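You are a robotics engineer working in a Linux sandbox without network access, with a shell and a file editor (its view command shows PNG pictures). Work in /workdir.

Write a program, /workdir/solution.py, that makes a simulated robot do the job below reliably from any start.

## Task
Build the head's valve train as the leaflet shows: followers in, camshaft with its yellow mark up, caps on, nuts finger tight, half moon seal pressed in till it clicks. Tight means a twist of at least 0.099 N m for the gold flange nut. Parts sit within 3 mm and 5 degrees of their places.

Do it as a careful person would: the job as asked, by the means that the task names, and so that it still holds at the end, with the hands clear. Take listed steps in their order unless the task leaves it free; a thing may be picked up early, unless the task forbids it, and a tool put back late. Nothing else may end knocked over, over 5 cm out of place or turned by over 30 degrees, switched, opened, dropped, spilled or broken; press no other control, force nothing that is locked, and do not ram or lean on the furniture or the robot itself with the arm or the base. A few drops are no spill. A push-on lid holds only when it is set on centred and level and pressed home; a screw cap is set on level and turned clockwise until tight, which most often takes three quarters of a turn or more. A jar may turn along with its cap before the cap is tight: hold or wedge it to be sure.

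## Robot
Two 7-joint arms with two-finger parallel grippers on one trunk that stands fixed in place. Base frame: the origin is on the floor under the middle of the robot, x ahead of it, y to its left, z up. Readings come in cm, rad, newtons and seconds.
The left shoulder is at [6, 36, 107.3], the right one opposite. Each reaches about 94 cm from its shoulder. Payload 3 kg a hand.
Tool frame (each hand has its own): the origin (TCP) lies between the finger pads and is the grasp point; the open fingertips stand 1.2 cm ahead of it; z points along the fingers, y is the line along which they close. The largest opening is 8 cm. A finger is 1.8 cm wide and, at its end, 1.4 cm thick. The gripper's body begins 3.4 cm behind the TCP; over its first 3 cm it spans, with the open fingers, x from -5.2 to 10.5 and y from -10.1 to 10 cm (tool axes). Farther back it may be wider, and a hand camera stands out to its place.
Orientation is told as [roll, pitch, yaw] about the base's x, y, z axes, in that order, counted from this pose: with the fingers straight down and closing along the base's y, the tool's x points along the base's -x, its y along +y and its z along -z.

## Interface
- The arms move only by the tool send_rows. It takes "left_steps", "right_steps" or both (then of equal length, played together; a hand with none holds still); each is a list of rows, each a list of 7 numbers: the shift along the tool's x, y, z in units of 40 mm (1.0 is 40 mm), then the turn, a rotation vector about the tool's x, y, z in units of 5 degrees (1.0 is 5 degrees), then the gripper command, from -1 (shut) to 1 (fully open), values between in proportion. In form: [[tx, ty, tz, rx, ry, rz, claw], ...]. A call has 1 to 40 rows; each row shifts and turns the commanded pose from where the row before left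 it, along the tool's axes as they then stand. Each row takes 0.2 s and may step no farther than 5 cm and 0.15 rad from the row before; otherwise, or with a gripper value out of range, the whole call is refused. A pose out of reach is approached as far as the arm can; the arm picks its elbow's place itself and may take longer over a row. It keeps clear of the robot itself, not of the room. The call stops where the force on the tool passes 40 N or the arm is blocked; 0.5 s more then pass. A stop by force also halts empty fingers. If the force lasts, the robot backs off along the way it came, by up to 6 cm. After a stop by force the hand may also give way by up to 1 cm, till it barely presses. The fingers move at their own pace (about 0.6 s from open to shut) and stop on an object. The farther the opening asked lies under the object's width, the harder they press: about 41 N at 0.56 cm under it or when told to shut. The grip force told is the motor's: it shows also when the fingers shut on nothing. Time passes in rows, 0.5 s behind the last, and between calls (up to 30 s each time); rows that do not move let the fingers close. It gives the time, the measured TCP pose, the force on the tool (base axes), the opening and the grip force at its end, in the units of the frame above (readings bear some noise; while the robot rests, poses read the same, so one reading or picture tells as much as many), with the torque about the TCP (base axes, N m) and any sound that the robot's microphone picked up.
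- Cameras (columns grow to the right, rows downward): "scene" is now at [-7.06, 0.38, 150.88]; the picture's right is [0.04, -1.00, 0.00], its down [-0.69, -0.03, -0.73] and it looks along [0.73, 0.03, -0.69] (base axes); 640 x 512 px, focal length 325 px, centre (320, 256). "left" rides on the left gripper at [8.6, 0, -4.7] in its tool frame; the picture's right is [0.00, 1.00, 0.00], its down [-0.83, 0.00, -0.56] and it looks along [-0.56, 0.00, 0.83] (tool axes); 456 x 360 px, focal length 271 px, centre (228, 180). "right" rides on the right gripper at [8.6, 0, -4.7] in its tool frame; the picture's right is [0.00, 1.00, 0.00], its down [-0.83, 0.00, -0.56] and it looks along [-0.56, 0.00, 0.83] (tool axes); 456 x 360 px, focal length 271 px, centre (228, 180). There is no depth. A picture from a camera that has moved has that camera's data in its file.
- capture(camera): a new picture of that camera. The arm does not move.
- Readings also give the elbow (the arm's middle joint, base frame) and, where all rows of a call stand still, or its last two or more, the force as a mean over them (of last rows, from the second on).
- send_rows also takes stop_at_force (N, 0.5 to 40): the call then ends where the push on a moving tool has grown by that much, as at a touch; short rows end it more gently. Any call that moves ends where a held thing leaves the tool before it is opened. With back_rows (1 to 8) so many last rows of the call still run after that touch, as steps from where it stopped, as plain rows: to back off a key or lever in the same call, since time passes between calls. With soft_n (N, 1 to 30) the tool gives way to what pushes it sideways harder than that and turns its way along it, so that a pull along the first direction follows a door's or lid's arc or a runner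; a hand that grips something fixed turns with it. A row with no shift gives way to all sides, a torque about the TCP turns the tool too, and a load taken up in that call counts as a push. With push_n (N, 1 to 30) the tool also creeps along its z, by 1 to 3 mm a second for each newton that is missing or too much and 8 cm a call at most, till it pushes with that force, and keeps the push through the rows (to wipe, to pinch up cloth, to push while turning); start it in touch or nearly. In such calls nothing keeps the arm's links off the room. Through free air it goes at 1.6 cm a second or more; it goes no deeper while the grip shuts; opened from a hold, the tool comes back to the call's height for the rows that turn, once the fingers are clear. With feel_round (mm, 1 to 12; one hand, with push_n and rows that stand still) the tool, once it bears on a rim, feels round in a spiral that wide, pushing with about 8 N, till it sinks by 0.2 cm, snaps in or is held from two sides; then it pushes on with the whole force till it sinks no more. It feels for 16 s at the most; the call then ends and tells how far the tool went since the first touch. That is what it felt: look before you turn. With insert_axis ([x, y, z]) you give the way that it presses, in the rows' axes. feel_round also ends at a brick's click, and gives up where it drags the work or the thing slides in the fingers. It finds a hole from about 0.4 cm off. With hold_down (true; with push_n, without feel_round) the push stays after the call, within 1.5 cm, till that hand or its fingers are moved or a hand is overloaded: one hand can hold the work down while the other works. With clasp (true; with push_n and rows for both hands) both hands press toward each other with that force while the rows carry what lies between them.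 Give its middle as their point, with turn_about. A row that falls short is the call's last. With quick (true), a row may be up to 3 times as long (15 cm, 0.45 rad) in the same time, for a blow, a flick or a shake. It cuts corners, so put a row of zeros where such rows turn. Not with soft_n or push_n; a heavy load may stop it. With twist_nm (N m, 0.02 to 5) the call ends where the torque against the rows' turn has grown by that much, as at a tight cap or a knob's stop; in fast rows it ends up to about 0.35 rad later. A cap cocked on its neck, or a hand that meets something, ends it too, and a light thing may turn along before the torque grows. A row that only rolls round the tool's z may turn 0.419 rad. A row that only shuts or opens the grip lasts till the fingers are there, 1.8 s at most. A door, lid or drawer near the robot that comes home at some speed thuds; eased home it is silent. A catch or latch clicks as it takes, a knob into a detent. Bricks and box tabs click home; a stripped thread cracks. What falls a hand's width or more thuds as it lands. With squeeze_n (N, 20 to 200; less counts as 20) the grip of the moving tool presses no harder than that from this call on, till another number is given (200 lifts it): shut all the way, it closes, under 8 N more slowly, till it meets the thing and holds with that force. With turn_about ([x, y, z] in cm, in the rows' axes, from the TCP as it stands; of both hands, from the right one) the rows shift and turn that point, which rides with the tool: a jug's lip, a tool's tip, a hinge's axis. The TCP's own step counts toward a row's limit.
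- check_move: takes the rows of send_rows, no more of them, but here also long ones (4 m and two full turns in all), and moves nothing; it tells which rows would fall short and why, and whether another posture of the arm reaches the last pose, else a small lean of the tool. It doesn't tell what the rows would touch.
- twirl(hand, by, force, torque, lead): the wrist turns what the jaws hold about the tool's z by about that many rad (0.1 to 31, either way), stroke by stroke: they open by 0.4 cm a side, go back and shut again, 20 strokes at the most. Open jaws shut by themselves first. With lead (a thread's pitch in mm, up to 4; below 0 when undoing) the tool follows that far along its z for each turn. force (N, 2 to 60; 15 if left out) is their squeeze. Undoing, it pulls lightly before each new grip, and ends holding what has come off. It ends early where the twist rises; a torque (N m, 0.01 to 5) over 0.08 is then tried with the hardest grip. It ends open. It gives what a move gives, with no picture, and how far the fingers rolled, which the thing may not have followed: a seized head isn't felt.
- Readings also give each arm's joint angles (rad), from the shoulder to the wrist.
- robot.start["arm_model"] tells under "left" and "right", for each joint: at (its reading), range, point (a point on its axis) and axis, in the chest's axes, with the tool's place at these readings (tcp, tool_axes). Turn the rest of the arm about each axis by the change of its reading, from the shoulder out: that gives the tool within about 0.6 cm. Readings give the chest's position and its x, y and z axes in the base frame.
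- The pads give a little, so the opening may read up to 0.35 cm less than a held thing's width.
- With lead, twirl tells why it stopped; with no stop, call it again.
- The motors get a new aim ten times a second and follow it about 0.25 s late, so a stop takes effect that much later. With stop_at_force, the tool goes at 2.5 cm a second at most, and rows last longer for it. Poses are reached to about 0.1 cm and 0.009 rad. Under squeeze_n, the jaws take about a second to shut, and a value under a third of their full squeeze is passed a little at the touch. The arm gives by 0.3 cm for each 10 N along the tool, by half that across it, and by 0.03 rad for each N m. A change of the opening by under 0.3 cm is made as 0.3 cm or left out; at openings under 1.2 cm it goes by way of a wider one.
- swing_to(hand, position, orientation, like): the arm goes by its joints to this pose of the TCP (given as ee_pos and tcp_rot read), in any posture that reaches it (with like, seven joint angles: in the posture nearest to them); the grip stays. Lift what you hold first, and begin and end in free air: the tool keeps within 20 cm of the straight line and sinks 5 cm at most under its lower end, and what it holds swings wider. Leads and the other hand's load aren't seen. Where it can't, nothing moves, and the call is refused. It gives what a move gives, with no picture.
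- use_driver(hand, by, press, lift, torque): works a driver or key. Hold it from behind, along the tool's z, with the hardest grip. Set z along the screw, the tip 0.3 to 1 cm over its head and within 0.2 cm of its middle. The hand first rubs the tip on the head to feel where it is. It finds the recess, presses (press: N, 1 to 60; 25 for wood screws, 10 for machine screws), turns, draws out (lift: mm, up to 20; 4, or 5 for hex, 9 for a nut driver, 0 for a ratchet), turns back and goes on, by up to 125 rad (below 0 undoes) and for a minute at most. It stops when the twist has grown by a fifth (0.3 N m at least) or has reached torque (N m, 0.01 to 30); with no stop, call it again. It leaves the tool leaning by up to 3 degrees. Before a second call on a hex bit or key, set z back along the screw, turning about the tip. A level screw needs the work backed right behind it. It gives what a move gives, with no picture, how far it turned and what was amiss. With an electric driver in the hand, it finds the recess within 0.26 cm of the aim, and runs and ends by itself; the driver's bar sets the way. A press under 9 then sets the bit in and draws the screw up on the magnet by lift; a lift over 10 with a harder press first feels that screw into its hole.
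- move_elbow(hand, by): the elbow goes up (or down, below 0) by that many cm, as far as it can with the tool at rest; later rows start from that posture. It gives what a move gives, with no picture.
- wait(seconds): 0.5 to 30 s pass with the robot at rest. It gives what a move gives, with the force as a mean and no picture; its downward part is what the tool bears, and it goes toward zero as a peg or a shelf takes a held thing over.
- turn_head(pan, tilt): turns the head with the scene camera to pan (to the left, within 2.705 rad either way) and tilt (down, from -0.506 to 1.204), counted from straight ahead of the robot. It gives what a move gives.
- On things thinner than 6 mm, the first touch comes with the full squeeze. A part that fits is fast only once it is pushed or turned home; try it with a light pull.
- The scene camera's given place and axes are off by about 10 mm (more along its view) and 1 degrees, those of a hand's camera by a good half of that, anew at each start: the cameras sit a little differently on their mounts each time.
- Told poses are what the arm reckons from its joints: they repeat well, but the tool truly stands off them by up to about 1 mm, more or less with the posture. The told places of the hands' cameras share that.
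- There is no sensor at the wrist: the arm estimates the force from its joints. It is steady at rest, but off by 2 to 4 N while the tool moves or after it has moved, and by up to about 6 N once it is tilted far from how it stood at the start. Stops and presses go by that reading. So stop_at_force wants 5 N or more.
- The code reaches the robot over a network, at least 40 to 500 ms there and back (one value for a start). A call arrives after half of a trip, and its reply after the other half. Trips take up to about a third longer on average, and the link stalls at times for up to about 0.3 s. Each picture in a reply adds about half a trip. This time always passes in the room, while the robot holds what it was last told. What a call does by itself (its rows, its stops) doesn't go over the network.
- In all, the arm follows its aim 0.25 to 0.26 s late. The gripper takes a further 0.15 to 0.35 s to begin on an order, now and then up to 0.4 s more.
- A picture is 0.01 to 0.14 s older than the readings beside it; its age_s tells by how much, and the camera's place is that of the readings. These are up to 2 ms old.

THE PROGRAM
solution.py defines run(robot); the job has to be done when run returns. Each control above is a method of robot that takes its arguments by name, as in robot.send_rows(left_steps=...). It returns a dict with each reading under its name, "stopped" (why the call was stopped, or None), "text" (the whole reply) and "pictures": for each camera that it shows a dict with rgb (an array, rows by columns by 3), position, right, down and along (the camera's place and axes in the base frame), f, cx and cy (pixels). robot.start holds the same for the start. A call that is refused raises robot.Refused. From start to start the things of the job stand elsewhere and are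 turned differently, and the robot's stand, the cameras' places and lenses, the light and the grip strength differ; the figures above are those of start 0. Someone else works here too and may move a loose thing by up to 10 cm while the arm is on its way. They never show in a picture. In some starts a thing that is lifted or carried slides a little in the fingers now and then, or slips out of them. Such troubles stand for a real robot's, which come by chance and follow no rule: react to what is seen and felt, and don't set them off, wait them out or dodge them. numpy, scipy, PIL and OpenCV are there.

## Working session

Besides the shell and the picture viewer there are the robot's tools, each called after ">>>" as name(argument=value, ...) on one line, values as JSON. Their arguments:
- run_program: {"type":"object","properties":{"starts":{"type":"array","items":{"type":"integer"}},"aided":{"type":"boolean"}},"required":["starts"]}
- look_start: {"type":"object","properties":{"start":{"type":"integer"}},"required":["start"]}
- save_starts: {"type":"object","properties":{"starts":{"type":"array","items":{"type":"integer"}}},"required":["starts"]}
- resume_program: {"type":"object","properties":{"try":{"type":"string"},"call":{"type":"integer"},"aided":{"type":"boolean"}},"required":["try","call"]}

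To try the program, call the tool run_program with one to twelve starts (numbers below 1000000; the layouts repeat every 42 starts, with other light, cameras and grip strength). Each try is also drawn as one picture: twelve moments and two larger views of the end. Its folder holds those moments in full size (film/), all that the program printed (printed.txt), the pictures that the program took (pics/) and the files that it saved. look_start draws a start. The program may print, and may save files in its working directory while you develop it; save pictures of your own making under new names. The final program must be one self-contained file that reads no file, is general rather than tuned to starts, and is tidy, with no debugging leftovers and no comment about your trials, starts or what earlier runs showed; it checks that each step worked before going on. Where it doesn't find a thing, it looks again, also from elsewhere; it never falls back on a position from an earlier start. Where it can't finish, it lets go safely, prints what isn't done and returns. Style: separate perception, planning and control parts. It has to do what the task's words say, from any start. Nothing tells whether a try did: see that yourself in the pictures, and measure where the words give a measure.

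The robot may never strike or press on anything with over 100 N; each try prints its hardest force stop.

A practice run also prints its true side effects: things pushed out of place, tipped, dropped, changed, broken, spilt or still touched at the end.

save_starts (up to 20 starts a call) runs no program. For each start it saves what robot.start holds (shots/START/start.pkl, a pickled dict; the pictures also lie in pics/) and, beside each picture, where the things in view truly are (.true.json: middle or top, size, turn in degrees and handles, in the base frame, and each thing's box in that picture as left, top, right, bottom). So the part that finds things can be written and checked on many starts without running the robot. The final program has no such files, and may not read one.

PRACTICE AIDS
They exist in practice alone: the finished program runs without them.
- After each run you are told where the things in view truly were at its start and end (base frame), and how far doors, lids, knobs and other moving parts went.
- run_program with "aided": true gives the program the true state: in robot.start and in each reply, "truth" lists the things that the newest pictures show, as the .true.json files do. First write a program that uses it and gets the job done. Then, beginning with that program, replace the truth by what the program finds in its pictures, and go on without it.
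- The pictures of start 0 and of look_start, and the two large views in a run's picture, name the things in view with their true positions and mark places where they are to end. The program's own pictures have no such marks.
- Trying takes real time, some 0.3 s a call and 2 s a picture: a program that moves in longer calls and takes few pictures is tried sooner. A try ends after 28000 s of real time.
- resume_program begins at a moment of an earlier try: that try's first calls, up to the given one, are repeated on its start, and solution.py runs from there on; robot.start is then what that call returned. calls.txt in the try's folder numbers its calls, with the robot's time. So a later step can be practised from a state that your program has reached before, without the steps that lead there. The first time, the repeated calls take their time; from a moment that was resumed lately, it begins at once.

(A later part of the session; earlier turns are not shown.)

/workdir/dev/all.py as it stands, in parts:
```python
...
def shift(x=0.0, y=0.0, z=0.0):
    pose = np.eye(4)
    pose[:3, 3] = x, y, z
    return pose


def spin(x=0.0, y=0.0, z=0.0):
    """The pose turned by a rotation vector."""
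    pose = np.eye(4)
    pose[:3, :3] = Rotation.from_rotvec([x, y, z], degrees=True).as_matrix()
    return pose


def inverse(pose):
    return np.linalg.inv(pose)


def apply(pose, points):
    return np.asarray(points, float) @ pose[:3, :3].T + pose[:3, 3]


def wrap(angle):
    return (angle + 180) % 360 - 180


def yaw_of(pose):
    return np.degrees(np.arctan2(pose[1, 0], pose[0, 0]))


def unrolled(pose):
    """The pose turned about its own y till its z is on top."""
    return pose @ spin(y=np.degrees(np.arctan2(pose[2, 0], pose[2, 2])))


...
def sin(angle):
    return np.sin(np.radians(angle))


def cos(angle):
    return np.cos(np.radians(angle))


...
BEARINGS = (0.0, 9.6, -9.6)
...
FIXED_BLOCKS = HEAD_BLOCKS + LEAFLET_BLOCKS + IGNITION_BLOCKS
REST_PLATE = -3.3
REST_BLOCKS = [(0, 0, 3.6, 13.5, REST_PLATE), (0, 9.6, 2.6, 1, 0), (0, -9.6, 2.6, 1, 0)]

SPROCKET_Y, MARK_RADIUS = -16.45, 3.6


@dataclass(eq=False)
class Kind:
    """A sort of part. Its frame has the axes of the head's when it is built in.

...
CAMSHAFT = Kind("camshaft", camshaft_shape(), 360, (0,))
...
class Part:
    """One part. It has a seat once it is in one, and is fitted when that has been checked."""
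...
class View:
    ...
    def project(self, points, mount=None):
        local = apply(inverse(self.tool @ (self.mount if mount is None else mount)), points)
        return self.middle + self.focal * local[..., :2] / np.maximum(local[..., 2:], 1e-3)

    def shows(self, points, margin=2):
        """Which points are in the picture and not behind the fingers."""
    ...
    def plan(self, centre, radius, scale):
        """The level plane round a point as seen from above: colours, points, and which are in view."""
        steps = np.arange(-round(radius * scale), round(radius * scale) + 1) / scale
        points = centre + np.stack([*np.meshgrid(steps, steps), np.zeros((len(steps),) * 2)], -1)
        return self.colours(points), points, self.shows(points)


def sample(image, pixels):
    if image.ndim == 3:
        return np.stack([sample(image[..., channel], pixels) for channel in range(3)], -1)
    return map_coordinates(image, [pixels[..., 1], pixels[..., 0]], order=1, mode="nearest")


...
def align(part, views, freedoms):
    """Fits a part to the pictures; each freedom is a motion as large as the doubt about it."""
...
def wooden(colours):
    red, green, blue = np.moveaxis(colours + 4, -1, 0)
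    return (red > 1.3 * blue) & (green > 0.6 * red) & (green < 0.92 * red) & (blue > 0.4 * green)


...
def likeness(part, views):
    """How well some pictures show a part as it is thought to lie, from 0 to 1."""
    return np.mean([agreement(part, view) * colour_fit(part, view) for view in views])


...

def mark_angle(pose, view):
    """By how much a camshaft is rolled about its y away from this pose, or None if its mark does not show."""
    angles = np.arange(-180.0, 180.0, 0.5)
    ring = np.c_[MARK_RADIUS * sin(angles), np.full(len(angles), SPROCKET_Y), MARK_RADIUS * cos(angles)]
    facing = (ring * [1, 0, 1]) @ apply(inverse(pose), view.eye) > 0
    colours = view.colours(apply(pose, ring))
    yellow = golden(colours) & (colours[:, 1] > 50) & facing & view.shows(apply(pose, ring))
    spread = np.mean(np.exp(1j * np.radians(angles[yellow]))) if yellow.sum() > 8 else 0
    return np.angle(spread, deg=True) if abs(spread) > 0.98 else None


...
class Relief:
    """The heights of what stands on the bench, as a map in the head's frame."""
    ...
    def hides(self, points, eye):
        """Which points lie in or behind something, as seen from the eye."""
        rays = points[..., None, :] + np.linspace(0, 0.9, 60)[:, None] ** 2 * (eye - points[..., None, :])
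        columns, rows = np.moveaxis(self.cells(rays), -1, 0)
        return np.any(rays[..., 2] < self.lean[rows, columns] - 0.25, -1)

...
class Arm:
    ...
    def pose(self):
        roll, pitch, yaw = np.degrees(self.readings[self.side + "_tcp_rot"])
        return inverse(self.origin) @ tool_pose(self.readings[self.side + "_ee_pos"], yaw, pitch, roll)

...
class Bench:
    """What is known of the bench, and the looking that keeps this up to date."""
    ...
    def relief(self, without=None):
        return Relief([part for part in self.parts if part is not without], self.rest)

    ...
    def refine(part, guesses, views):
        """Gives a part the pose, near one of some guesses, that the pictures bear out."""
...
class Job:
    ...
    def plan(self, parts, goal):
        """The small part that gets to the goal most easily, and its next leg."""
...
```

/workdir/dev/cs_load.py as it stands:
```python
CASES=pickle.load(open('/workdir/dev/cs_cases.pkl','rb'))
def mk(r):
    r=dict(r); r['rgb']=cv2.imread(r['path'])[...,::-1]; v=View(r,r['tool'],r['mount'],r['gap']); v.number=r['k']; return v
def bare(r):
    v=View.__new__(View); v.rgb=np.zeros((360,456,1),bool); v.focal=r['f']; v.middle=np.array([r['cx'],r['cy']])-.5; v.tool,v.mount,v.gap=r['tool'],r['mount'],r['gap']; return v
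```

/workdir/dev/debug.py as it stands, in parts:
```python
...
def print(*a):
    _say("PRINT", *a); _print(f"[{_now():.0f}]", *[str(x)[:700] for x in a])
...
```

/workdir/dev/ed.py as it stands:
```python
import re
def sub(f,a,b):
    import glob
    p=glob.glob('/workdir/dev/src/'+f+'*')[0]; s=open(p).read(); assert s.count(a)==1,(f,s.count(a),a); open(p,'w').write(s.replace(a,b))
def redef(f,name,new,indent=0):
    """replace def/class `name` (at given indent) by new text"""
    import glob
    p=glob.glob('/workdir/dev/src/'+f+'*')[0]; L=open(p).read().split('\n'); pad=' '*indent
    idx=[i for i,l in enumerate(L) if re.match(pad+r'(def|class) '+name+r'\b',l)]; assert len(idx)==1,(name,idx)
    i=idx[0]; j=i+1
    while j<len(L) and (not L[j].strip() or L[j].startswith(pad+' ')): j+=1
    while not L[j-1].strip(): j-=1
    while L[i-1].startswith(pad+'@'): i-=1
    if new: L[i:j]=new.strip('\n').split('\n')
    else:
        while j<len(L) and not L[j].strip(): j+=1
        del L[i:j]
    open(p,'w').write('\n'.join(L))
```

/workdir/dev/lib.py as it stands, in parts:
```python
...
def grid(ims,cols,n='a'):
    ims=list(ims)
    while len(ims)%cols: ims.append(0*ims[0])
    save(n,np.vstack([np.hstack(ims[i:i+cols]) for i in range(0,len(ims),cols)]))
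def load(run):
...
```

View /workdir/view/a.png

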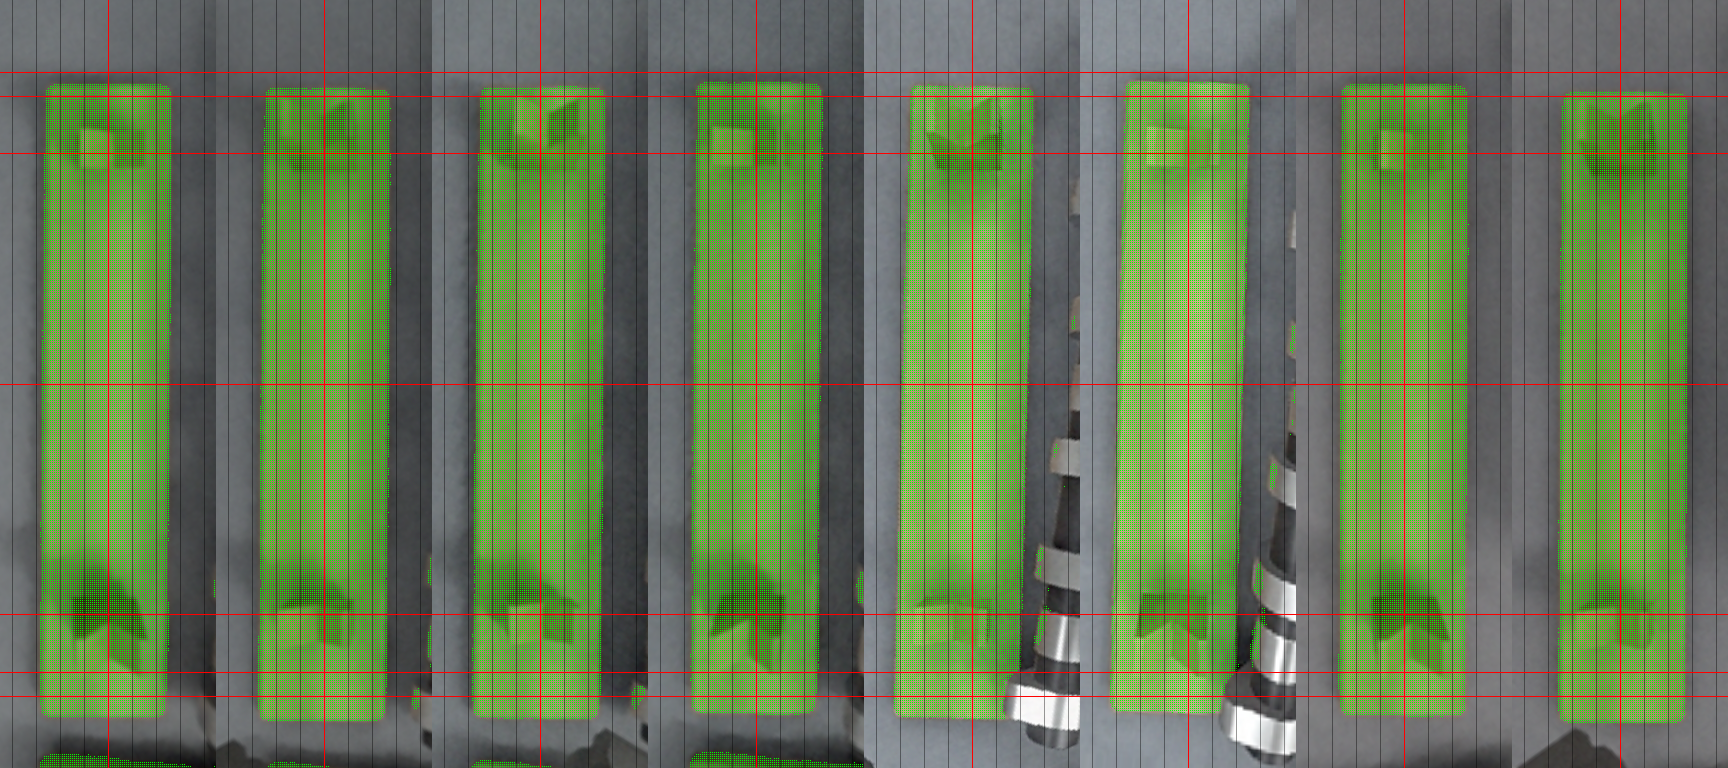

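```bash
cd /workdir; cat > /tmp/e.py <<'E'
exec(open('/workdir/dev/ed.py').read())
sub('b_','''REST_PLATE = -3.3
''','''REST_Z, REST_PLATE, PLATE_SIZE, PLATE_MIDDLE = -7.8, -3.3, (5.2, 26.3), 0.75
''')
sub('b_','''SPROCKET_Y, MARK_RADIUS = -16.45, 3.6
''','''SPROCKET_Y, MARK_RADIUS = -16.45, 3.6

# Each journal and the lobes beside it show as three bright bands on the dark shaft: rows of y and radius.
BANDS = np.array([(y + step, radius) for y in BEARINGS for step, radius in (
    (-4.1, 1.1), (-2.7, 1.7), (-1.45, 1.5), (0, 1.3), (1.45, 1.5), (2.7, 1.7), (4.1, 1.1))])
''')
sub('d_','''def mark_angle(pose, view):''','''def band_fit(lines, view, sides=(-0.85, 0, 0.85)):
    """For camshafts along lines of x, y, z, yaw and slope, how well a picture shows their bands, up to 1."""
    yaws, slopes = lines[:, 3:].T
    axes = np.c_[-sin(yaws) * cos(slopes), cos(yaws) * cos(slopes), sin(slopes)]
    across = np.cross(axes, view.eye - lines[:, :3])
    across /= np.linalg.norm(across, axis=1, keepdims=True)
    frames = np.stack([across, axes, np.cross(across, axes)], 1)
    tones = np.log(cv2.GaussianBlur(view.rgb.mean(2), (0, 0), 1.2) + 10)
    fits = []
    for side in sides:
        points = lines[:, None, :3] + np.c_[np.full(len(BANDS), side), BANDS[:, 0], np.sqrt(BANDS[:, 1] ** 2 - side ** 2)] @ frames
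        steps = np.diff(np.where(view.shows(points), sample(tones, view.project(points)), np.nan).reshape(-1, 3, 7))
        fits.append(np.nan_to_num(np.tanh(steps / 0.35) * [1, -1, 1, -1, 1, -1]).mean((1, 2)))
    return np.mean(fits, 0)


def spot_camshaft(views, near=None):
    """The camshaft's pose by its bands, near some pose or else anywhere in or before the head; or None."""
    def ranked(lines, *sides):
        return lines[np.argsort(-sum(band_fit(lines, view, *sides) for view in views))]

    random = np.random.default_rng(0)
    if near is None:
        lines = random.uniform((-28, -11, -10.7, -45, -12), (8, 11, -7.2, 45, 12), (120000, 5))
        lines[lines[:, 0] > -7.5, 2] += 9.5
        lines = ranked(lines, [0])
    else:
        lines = np.array([[*near[:3, 3], yaw_of(near), np.degrees(np.arcsin(near[2, 1]))]])
    for keep, doubt in ((300, 1.0), (60, 0.6), (20, 0.35), (8, 0.2), (8, 0.1)):
        lines = ranked(np.resize(lines[:keep], (6000, 5)) + doubt * random.normal(0, (0.6, 0.3, 0.8, 3, 4), (6000, 5)))
    line = lines[:10].mean(0)
    if sum(sorted(band_fit(line[None], view)[0] for view in views)[-2:]) < 1.1:
        return None
    return shift(*line[:3]) @ spin(z=line[3]) @ spin(x=line[4])


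def spot_rest(views, relief):
    """The pose that the camshaft has on its wooden rest, by the outline of the rest's plate; or None."""
    scale, evidence = 5, 0
    for view in views:
        colours, points, shown = view.plan(np.array([-15, 0, REST_Z + REST_PLATE]), 26, scale)
        shown[shown] = ~relief.hides(points[shown], view.eye)
        evidence += shown * (2 * wooden(colours) - 1).astype(np.float32)
    offsets = np.mgrid[-16 * scale:16 * scale + 1, -16 * scale:16 * scale + 1].T / scale
    best, most = None, 0.3 * len(views) * np.prod(PLATE_SIZE) * scale ** 2
    for yaw in np.arange(-40, 40.1, 0.5):
        outside = np.max(np.abs(offsets @ spin(z=yaw)[:2, :2]) - np.divide(PLATE_SIZE, 2), -1)
        scores = cv2.filter2D(evidence, -1, np.clip(-2 * scale * outside, -1, 1) * (outside < 1), borderType=cv2.BORDER_CONSTANT)
        if scores.max() > most:
            x, y, _ = points[np.unravel_index(scores.argmax(), scores.shape)]
            best, most = shift(x, y, REST_Z) @ spin(z=yaw) @ shift(y=-PLATE_MIDDLE), scores.max()
    return best


def mark_angle(pose, view):''')
E
python - < /tmp/e.py
cat > /tmp/a.py <<'E'
exec(open('/workdir/dev/lib.py').read()); exec(open('/workdir/dev/cs_load.py').read())
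import time
ims=[]
for run,recs,tr,rest in CASES:
    good=[mk(r) for r in [r for r in recs if bare(r).shows(tr[:3]+np.array([[0,-9,0],[0,0,0],[0,9,0]])).all()][:3]]
    if len(good)<2: continue
    t=time.time(); P=spot_camshaft(good)
    cs=Part(CAMSHAFT,P); c=apply(P,[0,-1.4,0])
    a=align(cs,good,np.diag([.25,.25,.5,2,0,1])[[0,1,2,3,5]]); c2=apply(a.pose,[0,-1.4,0])
    t1=time.time()
    rv=[mk(r) for r in [r for r in recs if bare(r).shows(apply(rest,[[0,-9,-3],[0,0,-3],[0,9,-3]])).all()][:3]]
    R=spot_rest(rv,Relief([cs],None)) if rv else None
    print(run[4:],'true',tr.round(1),'err',(c-tr[:3]).round(2),'%.1f'%(yaw_of(P)-tr[3]),'| edges',(c2-tr[:3]).round(2),'%.1f'%(yaw_of(a.pose)-tr[3]),'L %.2f'%likeness(a,good),'| rest',None if R is None else ((R-rest)[:2,3].round(2),round(yaw_of(R)-yaw_of(rest),1)),'%.1fs %.1fs'%(t1-t,time.time()-t1),flush=True)
    if R is not None:
        v=rv[0]; im=(255*(v.rgb/255)**.7).astype(np.uint8).copy()
        Q=apply(R,[[x,y,REST_PLATE] for x,y in ((-2.6,-12.4),(2.6,-12.4),(2.6,13.9),(-2.6,13.9))])
        cv2.polylines(im,[v.project(Q).astype(np.int32)],True,(255,0,0),1); ims.append(cv2.resize(im,(342,270)))
grid(ims,5)
E
python - < /tmp/a.py
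```

```text
start0 true [-14.2  -1.2  -7.9  -4.1  10. ] err [-0.01  0.11  0.24] -0.1 | edges [ 0.02 -0.01 -0.  ] -0.2 L 0.25 | rest (array([ 1.01, -0.88]), np.float64(-4.3)) 3.3s 1.4s
start0 true [-13.    0.   -8.2  11.9 174. ] err [ 0.03 -0.02 -0.08] -0.2 | edges [ 0.02 -0.02  0.09] 0.2 L 0.20 | rest (array([-0.14, -0.68]), np.float64(-0.8)) 3.4s 1.4s
start0 true [-22.2  -2.6  -9.9  29.9 165. ] err [-0.07 -0.05 -0.01] -0.2 | edges [-0.08 -0.04 -0.01] -0.1 L 0.22 | rest (array([-4.15, -1.45]), np.float64(-17.3)) 3.3s 1.4s
start1 true [-18.9   0.8  -9.   30.   30. ] err [-0.02 -0.09  0.06] -0.2 | edges [ 0.02 -0.1   0.  ] -0.1 L 0.23 | rest (array([0.03, 0.24]), np.float64(0.7)) 3.1s 1.4s
start12 true [ -0.   -1.4  -0.1  -0.3 143. ] err [0.03 0.06 0.06] -0.5 | edges [0.11 0.01 0.05] 0.3 L 0.19 | rest (array([-0.02,  0.06]), np.float64(0.3)) 3.2s 1.4s
start12 true [ -0.   -1.4  -0.1  -0.3 157. ] err [0.05 0.01 0.13] 0.2 | edges [ 0.05 -0.05  0.11] 0.1 L 0.19 | rest (array([0.18, 0.06]), np.float64(0.3)) 3.2s 1.5s
start12 true [-17.1   1.2  -8.7  24.7  65. ] err [ 0.06 -0.09  0.11] -0.1 | edges [ 0.09 -0.09  0.07] 0.2 L 0.24 | rest (array([0.23, 0.47]), np.float64(4.3)) 3.4s 1.4s
start13 true [-14.2  -0.5  -8.7 -14.9  21. ] err [0.01 0.05 0.2 ] 0.3 | edges [ 0.02 -0.01 -0.02] 0.0 L 0.22 | rest (array([-0.47,  0.26]), np.float64(0.1)) 3.3s 1.4s
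start13 true [-15.7  -0.5  -7.9  -1.9   0. ] err [-0.03  0.11  0.12] -0.0 | edges [-0.01  0.04  0.01] -0.0 L 0.22 | rest (array([-0.46,  0.26]), np.float64(1.6)) 3.3s 1.3s
start13 true [-12.1   1.9  -9.6  -4.9   4. ] err [0.01 0.06 0.17] 0.4 | edges [ 0.01  0.06 -0.05] 0.3 L 0.26 | rest (array([-1.84,  0.06]), np.float64(3.1)) 3.1s 1.3s
start15 true [-11.5  -0.9  -9.6   3.9 135. ] err [ 0.07 -0.03 -0.05] 0.3 | edges [ 0.07 -0.03  0.03] 0.4 L 0.17 | rest (array([ 0.02, -0.05]), np.float64(0.1)) 3.3s 1.4s
start16 true [-9.6 -1.2 -9.6  2.9 35. ] err [ 0.01 -0.06  0.3 ] -0.3 | edges [ 0.07 -0.14  0.04] 0.0 L 0.25 | rest (array([-0.36, -0.12]), np.float64(1.5)) 2.9s 1.3s
start17 true [-16.7  -0.9  -7.9   4.    2. ] err [-0.07  0.07  0.29] 0.1 | edges [-0.03 -0.06  0.06] 0.5 L 0.20 | rest (array([ 0.17, -0.14]), np.float64(-1.0)) 3.1s 1.4s
start17 true [-4.3 -0.9  0.9 -1.  70. ] err [-0.19 -0.14  0.19] 0.1 | edges [-0.12 -0.14  0.09] 0.4 L 0.22 | rest (array([-0.03,  0.06]), np.float64(-1.0)) 3.0s 1.4s
start20 true [-10.6  -0.5  -9.6  -1.4  18. ] err [0.01 0.06 0.24] 0.3 | edges [ 0.01  0.   -0.03] 0.4 L 0.24 | rest (array([-0.35, -1.19]), np.float64(2.6)) 3.0s 1.3s
start20 true [-11.9   0.7  -9.6  -7.4   9. ] err [0.02 0.09 0.25] -0.5 | edges [0.04 0.02 0.09] -0.1 L 0.23 | rest (array([-1.77, -0.99]), np.float64(1.6)) 3.0s 1.2s
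start4 true [-10.6   0.4  -9.6  -0.1   4. ] err [-0.01  0.06  0.06] -0.3 | edges [ 0.07  0.03 -0.03] 0.0 L 0.23 | rest (array([-0.05,  0.04]), np.float64(0.2)) 3.2s 1.3s
start4 true [-10.7   0.6  -9.6  -1.1  23. ] err [-0.04  0.1   0.07] -0.1 | edges [-0.01  0.05 -0.02] 0.4 L 0.24 | rest (array([-0.05,  0.04]), np.float64(0.2)) 3.1s 1.2s
start6 true [-17.9  -0.4  -7.9   6.1  50. ] err [0.01 0.   0.06] -0.1 | edges [-0.02  0.02  0.02] -0.2 L 0.26 | rest (array([-0.28,  0.22]), np.float64(5.0)) 3.2s 1.3s
start6 true [ -9.   -1.   -9.5   4.1 159. ] err [-0.06 -0.02  0.13] -0.4 | edges [-0.02 -0.04  0.06] -0.2 L 0.20 | rest (array([-1.34,  0.02]), np.float64(1.0)) 3.1s 1.2s
start7 true [-17.1  -1.7  -8.7  16.8   8. ] err [ 0.01 -0.    0.19] -0.3 | edges [ 0.02 -0.06  0.03] -0.3 L 0.22 | rest (array([-0.27, -0.02]), np.float64(2.5)) 3.0s 1.1s
start7 true [-4.2 -1.4  0.9 -0.2 45. ] err [-0.06 -0.05 -0.14] 0.3 | edges [-0.07 -0.01  0.03] 0.1 L 0.21 | rest (array([-0.46, -0.02]), np.float64(3.0)) 2.1s 1.2s
start7 true [ 0.  -1.4 -0.1 -0.2  7. ] err [0.03 0.03 0.13] 0.0 | edges [0.02 0.   0.05] 0.2 L 0.22 | rest (array([-0.27, -0.02]), np.float64(2.5)) 3.0s 1.3s
start9 true [-18.7  -0.8  -9.   27.9  19. ] err [-0.02  0.09  0.25] 0.5 | edges [0.01 0.03 0.14] 0.6 L 0.24 | rest (array([-1.12, -0.2 ]), np.float64(5.9)) 3.3s 1.3s
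start9 true [-15.3   0.5  -8.7   0.9 136. ] err [0.01 0.02 0.19] 0.4 | edges [ 0.02 -0.03  0.11] 0.4 L 0.20 | rest (array([-1.52,  0.  ]), np.float64(5.9)) 3.1s 1.3s
```

View /workdir/view/a.png

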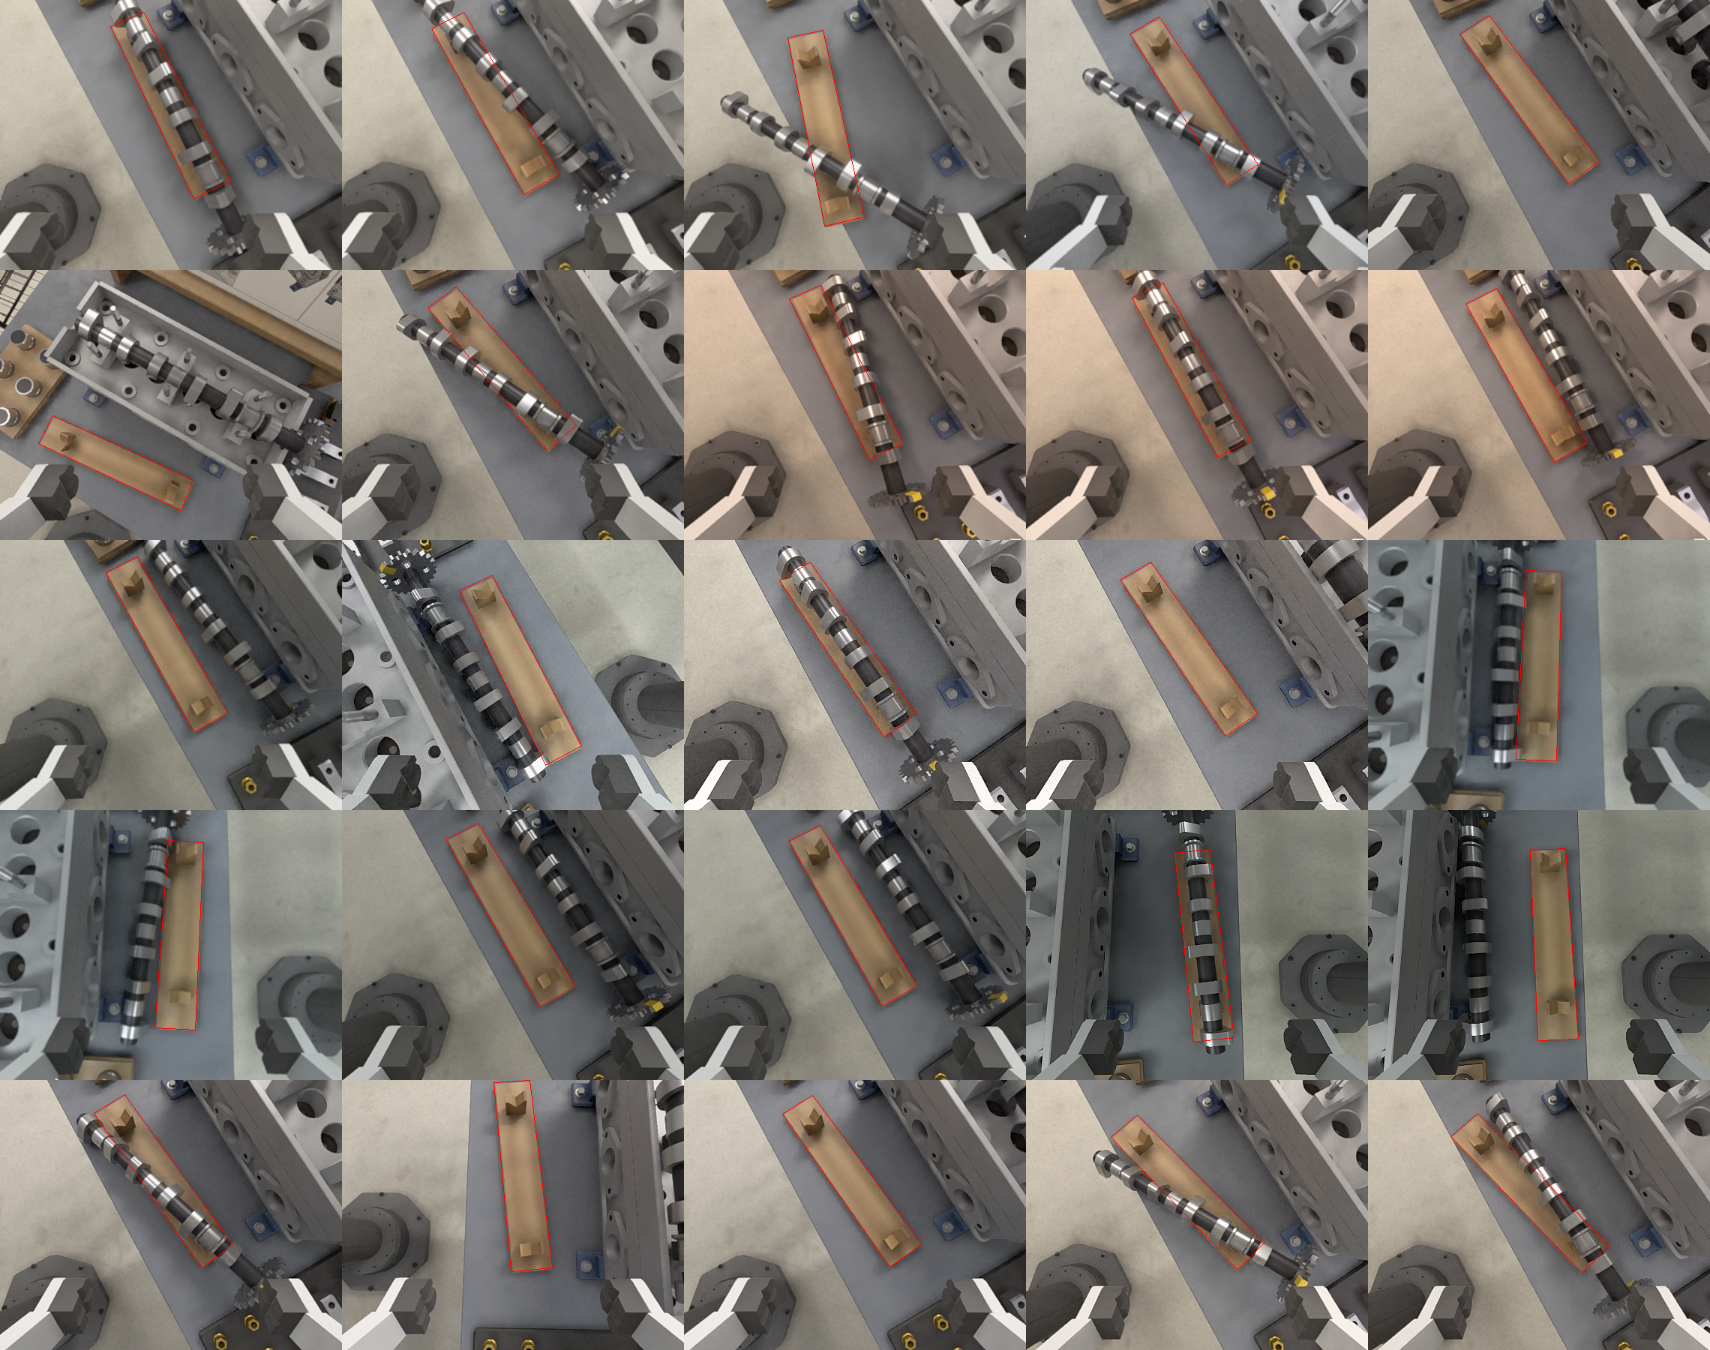

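```bash
cd /workdir; cat > /tmp/e.py <<'E'
exec(open('/workdir/dev/ed.py').read())
sub('d_','''    """The camshaft's pose by its bands, near some pose or else anywhere in or before the head; or None."""''',
'''    """The camshaft, found by its bands near some pose or else anywhere in or before the head; or None."""''')
sub('d_','''    return shift(*line[:3]) @ spin(z=line[3]) @ spin(x=line[4])
''','''    camshaft = Part(CAMSHAFT, shift(*line[:3]) @ spin(z=line[3]) @ spin(x=line[4]))
    return align(camshaft, views, np.diag([0.25, 0.25, 0.5, 2, 0, 1])[[0, 1, 2, 3, 5]])
''')
sub('d_','0.3 * len(views) * np.prod(PLATE_SIZE)','0.5 * np.prod(PLATE_SIZE)')
E
python - < /tmp/e.py
cat > /tmp/a.py <<'E'
exec(open('/workdir/dev/lib.py').read()); exec(open('/workdir/dev/cs_load.py').read())
import re,gc
E1=[];E2=[]
for d in sorted(glob.glob('/workdir/runs/03[79]_*')+glob.glob('/workdir/runs/041_*')):
    if not os.path.exists(d+'/log.pkl'): continue
    L=pickle.load(open(d+'/log.pkl','rb')); R=L['views']
    idx=[i for i,r in enumerate(R) if r['ctx'][-1:]==['measure_camshaft']]
    for a,b in list(zip(idx[::2],idx[1::2]))[:2]:
        vs=[mk(dict(R[k],k=k,path=f'{d}/v{k}.png')) for k in (a,b)]
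        t=[(t,R[k]['origin']) for k in (a,b) for t in R[k]['truth'] or [] if t['name']=='new camshaft']
        if not t: continue
        t,o=t[0]; tr=apply(inverse(o),t['centre']); ty=wrap(t['yaw']+90-yaw_of(o))
        g=[p for n,p,f in R[a]['parts'] if n=='camshaft'][0]; g=unrolled(g)
        old=Part(CAMSHAFT,g)
        try: Bench.refine(old,[old],vs); eo=np.r_[apply(old.pose,[0,-1.4,0])-tr,yaw_of(old.pose)-ty,np.degrees(np.arcsin(old.pose[2,1]))]
        except Lost: eo=None
        new=spot_camshaft(vs,g)
        en=None if new is None else np.r_[apply(new.pose,[0,-1.4,0])-tr,yaw_of(new.pose)-ty,np.degrees(np.arcsin(new.pose[2,1]))]
        bf=None if new is None else [round(band_fit(np.array([[*new.pose[:3,3],yaw_of(new.pose),en[4]]]),v)[0],2) for v in vs]
        if eo is not None and en is not None and abs(tr[2]+7.85)<.15: E1.append(eo);E2.append(en)
        if eo is None or en is None or np.abs(en[:3]).max()>.15 or sum(bf)<1.5: print(d[14:],a,tr.round(1),'old',eo,'new',en,bf,flush=True)
E1,E2=np.array(E1),np.array(E2); print(len(E1)); print(E1.mean(0),E1.std(0),np.abs(E1).max(0)); print(E2.mean(0),E2.std(0),np.abs(E2).max(0))
E
python - < /tmp/a.py
```

```text
039_start100 76 [-15.   -1.3  -7.9] old [ 0.041 -0.114  0.105  0.151  0.   ] new None None
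039_start101 56 [-16.8  -1.2  -7.9] old [-0.005  0.016  0.033 -0.387  0.   ] new [-0.015  0.024  0.015 -0.352  0.122] [np.float64(0.73), np.float64(0.61)]
039_start102 60 [-16.6  -0.8  -8. ] old [-0.003 -0.002  0.143 -0.254  0.   ] new [-0.01  -0.003  0.143 -0.275  0.084] [np.float64(0.8), np.float64(0.63)]
039_start84 52 [-15.    0.   -7.9] old [-0.049 -0.024  0.028  0.414  0.   ] new [-0.045 -0.022  0.031  0.379  0.096] [np.float64(0.82), np.float64(0.62)]
039_start85 75 [-14.6   0.8  -7.9] old [-0.061  0.003  0.101 -0.428  0.   ] new [-0.063  0.005  0.095 -0.39   0.052] [np.float64(0.82), np.float64(0.62)]
039_start88 68 [-17.6   0.9  -7.9] old [-0.005 -0.049  0.087  0.353  0.   ] new [-0.003 -0.054  0.076  0.32   0.07 ] [np.float64(0.86), np.float64(0.62)]
039_start93 73 [-15.7   0.2  -7.9] old [-0.007 -0.053  0.07   0.152  0.   ] new [-0.008 -0.06   0.078  0.204  0.083] [np.float64(0.76), np.float64(0.57)]
039_start94 56 [-17.1   0.9  -7.9] old [0.018 0.015 0.022 0.222 0.   ] new [0.021 0.007 0.055 0.272 0.147] [np.float64(0.8), np.float64(0.61)]
039_start96 68 [-14.9   0.6  -7.9] old [-0.082 -0.022  0.043 -0.139  0.   ] new [-0.093 -0.025  0.066 -0.163 -0.03 ] [np.float64(0.78), np.float64(0.64)]
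039_start96 76 [-13.9   1.2  -8.2] old [-0.038 -0.004  0.09  -0.46   2.038] new [-0.044 -0.007  0.098 -0.398  1.997] [np.float64(0.7), np.float64(0.5)]
039_start98 64 [-17.7  -1.7  -7.9] old [-0.046 -0.061  0.037  0.074  0.   ] new [-0.051 -0.07   0.044  0.106 -0.012] [np.float64(0.78), np.float64(0.51)]
039_start99 48 [-18.1  -1.4  -7.9] old [-0.005 -0.011  0.092  0.49   0.   ] new [ 0.    -0.017  0.104  0.566  0.001] [np.float64(0.83), np.float64(0.62)]
041_start0 20 [-15.    0.   -7.9] old [-0.062 -0.064  0.063  0.427  0.   ] new [-0.064 -0.073  0.072  0.419  0.041] [np.float64(0.76), np.float64(0.6)]
041_start0 28 [-14.2  -1.3  -7.9] old [-0.016  0.103  0.081 -0.294  0.   ] new [-0.008  0.102  0.069 -0.273  0.002] [np.float64(0.75), np.float64(0.45)]
041_start1 20 [-14.7   0.9  -7.9] old [-0.091 -0.084 -0.012 -0.148  0.   ] new [-0.103 -0.093 -0.022 -0.117  0.148] [np.float64(0.83), np.float64(0.65)]
041_start12 20 [-14.9   0.7  -7.9] old [-0.064 -0.063  0.101 -0.031  0.   ] new [-0.059 -0.073  0.086  0.047  0.118] [np.float64(0.76), np.float64(0.62)]
041_start12 76 [-0.  -1.4 -0.1] old [ -0.044   2.816   0.129 180.215   0.   ] new [ -0.047   2.808   0.113 180.292  -0.182] [np.float64(0.97), np.float64(0.53)]
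041_start13 28 [-14.2  -0.5  -8.7] old [ 0.018 -0.022  0.03  -0.007 -6.75 ] new [ 0.02  -0.024  0.027 -0.005 -6.856] [np.float64(0.79), np.float64(0.62)]
041_start15 20 [-18.1  -1.5  -7.9] old [ 0.011 -0.057  0.049  0.414  0.   ] new [ 0.009 -0.066  0.051  0.458  0.193] [np.float64(0.84), np.float64(0.62)]
041_start16 22 [-15.   -1.3  -7.9] old [ 0.003 -0.038  0.086 -0.018  0.   ] new [ 0.013 -0.037  0.056  0.015 -0.064] [np.float64(0.66), np.float64(0.5)]
041_start16 127 [-9.6 -1.2 -9.6] old [ 0.09  -0.134  0.084 -0.131 -3.158] new [ 0.098 -0.134  0.109 -0.236 -3.008] [np.float64(0.95), np.float64(0.39)]
041_start17 20 [-16.8  -1.1  -7.9] old [-0.037 -0.09   0.118 -0.585  0.   ] new [-0.046 -0.092  0.136 -0.662 -0.317] [np.float64(0.75), np.float64(0.61)]
041_start17 28 [-16.7  -0.9  -7.9] old [-0.049 -0.096  0.102  0.341  0.   ] new [-0.052 -0.095  0.102  0.328  0.02 ] [np.float64(0.75), np.float64(0.61)]
041_start20 22 [-14.8   0.3  -7.9] old [0.012 0.043 0.045 0.546 0.   ] new [ 0.008  0.037  0.056  0.539 -0.202] [np.float64(0.79), np.float64(0.5)]
041_start20 89 [-10.6  -0.5  -9.6] old [-0.051  0.154  0.127  0.338 -0.08 ] new [-0.03   0.012 -0.004  0.3   -2.856] [np.float64(0.74), np.float64(0.38)]
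041_start4 20 [-17.7   0.8  -7.9] old [0.053 0.076 0.095 0.463 0.   ] new [ 0.05   0.089  0.089  0.39  -0.077] [np.float64(0.93), np.float64(0.51)]
041_start4 34 [-10.6   0.4  -9.6] old [ 0.006 -0.016  0.04   0.061 -3.111] new [ 0.017 -0.027  0.031  0.068 -3.438] [np.float64(0.82), np.float64(0.6)]
041_start6 20 [-17.8  -0.6  -7.9] old [-0.016  0.07   0.085  0.022  0.   ] new [-0.02   0.063  0.088  0.039 -0.078] [np.float64(0.75), np.float64(0.5)]
041_start6 28 [-17.9  -0.4  -7.9] old [ 0.003  0.041  0.042 -0.219  0.   ] new [ 0.002  0.039  0.047 -0.19   0.005] [np.float64(0.66), np.float64(0.51)]
041_start7 23 [-15.4  -1.5  -7.9] old [-0.033 -0.006  0.084  0.278  0.   ] new [-0.038 -0.009  0.09   0.234 -0.062] [np.float64(0.8), np.float64(0.4)]
041_start7 31 [-17.1  -1.7  -8.7] old [-0.036  0.042  0.034 -0.255 -6.658] new [-0.034  0.037  0.04  -0.258 -6.775] [np.float64(0.76), np.float64(0.57)]
041_start9 20 [-15.7   0.1  -7.9] old [0.022 0.012 0.125 0.163 0.   ] new [ 0.022  0.013  0.132  0.102 -0.107] [np.float64(0.74), np.float64(0.63)]
041_start9 28 [-18.7  -0.8  -8.9] old [-0.046  0.057  0.04   0.152 -8.331] new [-0.044  0.028  0.071  0.159 -9.947] [np.float64(0.66), np.float64(0.5)]
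26
[-0.017 -0.018  0.072  0.104  0.   ] [0.036 0.052 0.035 0.322 0.   ] [0.091 0.103 0.143 0.585 0.   ]
[-0.02  -0.021  0.074  0.112  0.02 ] [0.038 0.055 0.036 0.324 0.116] [0.103 0.102 0.143 0.662 0.317]
```

```bash
cd /workdir; cat > /tmp/a.py <<'E'
exec(open('/workdir/dev/lib.py').read()); exec(open('/workdir/dev/cs_load.py').read())
_bf=band_fit; last=[]
def band_fit(l,v,*s):
    r=_bf(l,v,*s)
    if len(l)==1: last.append((l[0].round(1),round(float(r[0]),2)))
    return r
def test(run,idx,near=None):
    d='/workdir/runs/'+run; R=pickle.load(open(d+'/log.pkl','rb'))['views']; vs=[mk(dict(R[k],k=k,path=f'{d}/v{k}.png')) for k in idx]
    if near=='parts': near=unrolled([p for n,p,f in R[idx[0]]['parts'] if n=='camshaft'][0])
    last.clear(); r=spot_camshaft(vs,near); print(run,idx,None if near is None else near[:3,3].round(1),last[0][0],[x[1] for x in last],flush=True)
test('041_start13',(143,144),'parts'); test('041_start20',(137,138),'parts'); test('041_start9',(128,129),'parts'); test('039_start100',(76,77),'parts')
test('041_start15',(23,24),shift(-18,0,-7.8)); test('041_start12',(23,24),shift(-15,2,-7.8)); test('041_start15',(17,18),shift())
test('041_start15',(17,18)); test('041_start12',(23,24,25)); test('041_start7',(35,36,37));test('041_start4',(17,18)); test('041_start0',(17,18,15))
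for s in (0,1,4,6,9,13): test(f'041_start{s}',(14,19))
E
python - < /tmp/a.py
```

```text
041_start13 (143, 144) [-15.1   0.9  -8.4] [-11.7   0.4  -9.7  -0.4   0.6] [0.71, 0.46]
041_start20 (137, 138) [-14.6   1.6  -7.4] [-12.6   1.3 -10.1  -4.6  -4.3] [0.77, 0.61]
041_start9 (128, 129) [-15.2  -2.3  -8.5] [-14.8  -1.6 -11.3   0.8 -20.9] [0.43, 0.39]
039_start100 (76, 77) [-14.9   0.   -7.8] [-14.8   0.1  -7.9  -5.2   0.7] [0.71, 0.33]Traceback (most recent call last):
  File "<stdin>", line 12, in <module>
  File "<stdin>", line 9, in test
ValueError: The truth value of an array with more than one element is ambiguous. Use a.any() or a.all()
```

```bash
cd /workdir; cat > /tmp/a.py <<'E'
exec(open('/workdir/dev/lib.py').read()); exec(open('/workdir/dev/cs_load.py').read())
_bf=band_fit; last=[]
def band_fit(l,v,*s):
    r=_bf(l,v,*s)
    if len(l)==1:
        P=shift(*l[0,:3])@spin(z=l[0,3])@spin(x=l[0,4]); sh=v.shows(apply(P,[[0,y,1.3] for y in BANDS[:,0]])).mean()
        last.append((l[0].round(1),(round(float(r[0]),2),round(float(sh),2))))
    return r
def test(run,idx,near=None):
    d='/workdir/runs/'+run; R=pickle.load(open(d+'/log.pkl','rb'))['views']; vs=[mk(dict(R[k],k=k,path=f'{d}/v{k}.png')) for k in idx]
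    if isinstance(near,str): near=unrolled([p for n,p,f in R[idx[0]]['parts'] if n=='camshaft'][0])
    last.clear(); r=spot_camshaft(vs,near); print(run,idx,None if near is None else near[:3,3].round(1),last[0][0],[x[1] for x in last],flush=True)
test('041_start13',(143,144),'parts'); test('041_start20',(137,138),'parts'); test('041_start9',(128,129),'parts'); test('039_start100',(76,77),'parts'); test('041_start20',(89,90),'parts'); test('041_start7',(23,24),'parts')
print('negatives')
test('041_start15',(23,24),shift(-18,0,-7.8)); test('041_start12',(23,24),shift(-15,2,-7.8)); test('041_start15',(17,18),shift())
test('041_start15',(17,18)); test('041_start12',(23,24,25)); test('041_start7',(35,36,37));test('041_start4',(17,18)); test('041_start0',(17,18,15))
for s in (0,1,4,6,9,13): test(f'041_start{s}',(14,19))
E
python - < /tmp/a.py
```

```text
041_start13 (143, 144) [-15.1   0.9  -8.4] [-11.7   0.4  -9.7  -0.4   0.6] [(0.71, 0.76), (0.46, 0.48)]
041_start20 (137, 138) [-14.6   1.6  -7.4] [-12.6   1.3 -10.1  -4.6  -4.3] [(0.77, 0.81), (0.61, 0.62)]
041_start9 (128, 129) [-15.2  -2.3  -8.5] [-14.8  -1.6 -11.3   0.8 -20.9] [(0.43, 0.81), (0.39, 0.62)]
039_start100 (76, 77) [-14.9   0.   -7.8] [-14.8   0.1  -7.9  -5.2   0.7] [(0.71, 0.76), (0.33, 0.38)]
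041_start20 (89, 90) [-10.9   1.   -9. ] [-10.7   1.1  -9.8  -1.5  -2. ] [(0.78, 0.81), (0.38, 0.43)]
041_start7 (23, 24) [-15.5  -0.1  -7.8] [-15.5  -0.1  -7.9   3.   -0. ] [(0.82, 0.76), (0.42, 0.48)]
negatives
041_start15 (23, 24) [-18.    0.   -7.8] [-18.3  -0.8  -4.6   5.   -7.6] [(0.21, 1.0), (0.17, 0.9)]
041_start12 (23, 24) [-15.    2.   -7.8] [-15.6   1.8  -5.    7.4  -1.5] [(0.2, 0.9), (0.08, 0.86)]
041_start15 (17, 18) [0. 0. 0.] [ -1.   -0.5  -1.3   6.5 -13.1] [(0.36, 1.0), (0.2, 0.81)]
041_start15 (17, 18) None [ 0.1 -1.6  1.8  7.9  1.7] [(0.37, 0.86), (0.44, 0.71)]
041_start12 (23, 24, 25) None [-5.5  6.4 -1.8 25.6 -2.3] [(0.14, 0.24), (0.27, 0.71), (0.11, 0.43)]
041_start7 (35, 36, 37) None [-18.7   3.3 -11.6  -9.6  -2.2] [(0.22, 1.0), (0.2, 1.0), (0.17, 1.0)]
041_start4 (17, 18) None [-0.3 -5.8  0.2 16.6  1.1] [(0.48, 1.0), (0.33, 0.57)]
041_start0 (17, 18, 15) None [-15.    1.3  -7.7   1.   -1.6] [(0.62, 0.67), (0.63, 0.62), (0.08, 0.14)]
041_start0 (14, 19) None [-15.1   1.4  -7.6   0.2  -0.9] [(0.79, 0.86), (0.42, 0.43)]
041_start1 (14, 19) None [-14.8   2.2  -7.4   1.2  -3.4] [(0.8, 0.86), (0.47, 0.48)]
041_start4 (14, 19) None [-17.6   2.2  -7.8  -0.1   2. ] [(0.79, 0.86), (0.69, 0.76)]
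041_start6 (14, 19) None [-17.8   0.8  -7.6   1.1   0. ] [(0.99, 1.0), (0.58, 0.67)]
041_start9 (14, 19) None [-15.9   1.5  -7.4   7.8  -3.2] [(0.94, 0.95), (0.47, 0.48)]
041_start13 (14, 19) None [-15.2   1.1  -7.5  -3.9  -2.1] [(0.82, 0.86), (0.42, 0.38)]
```

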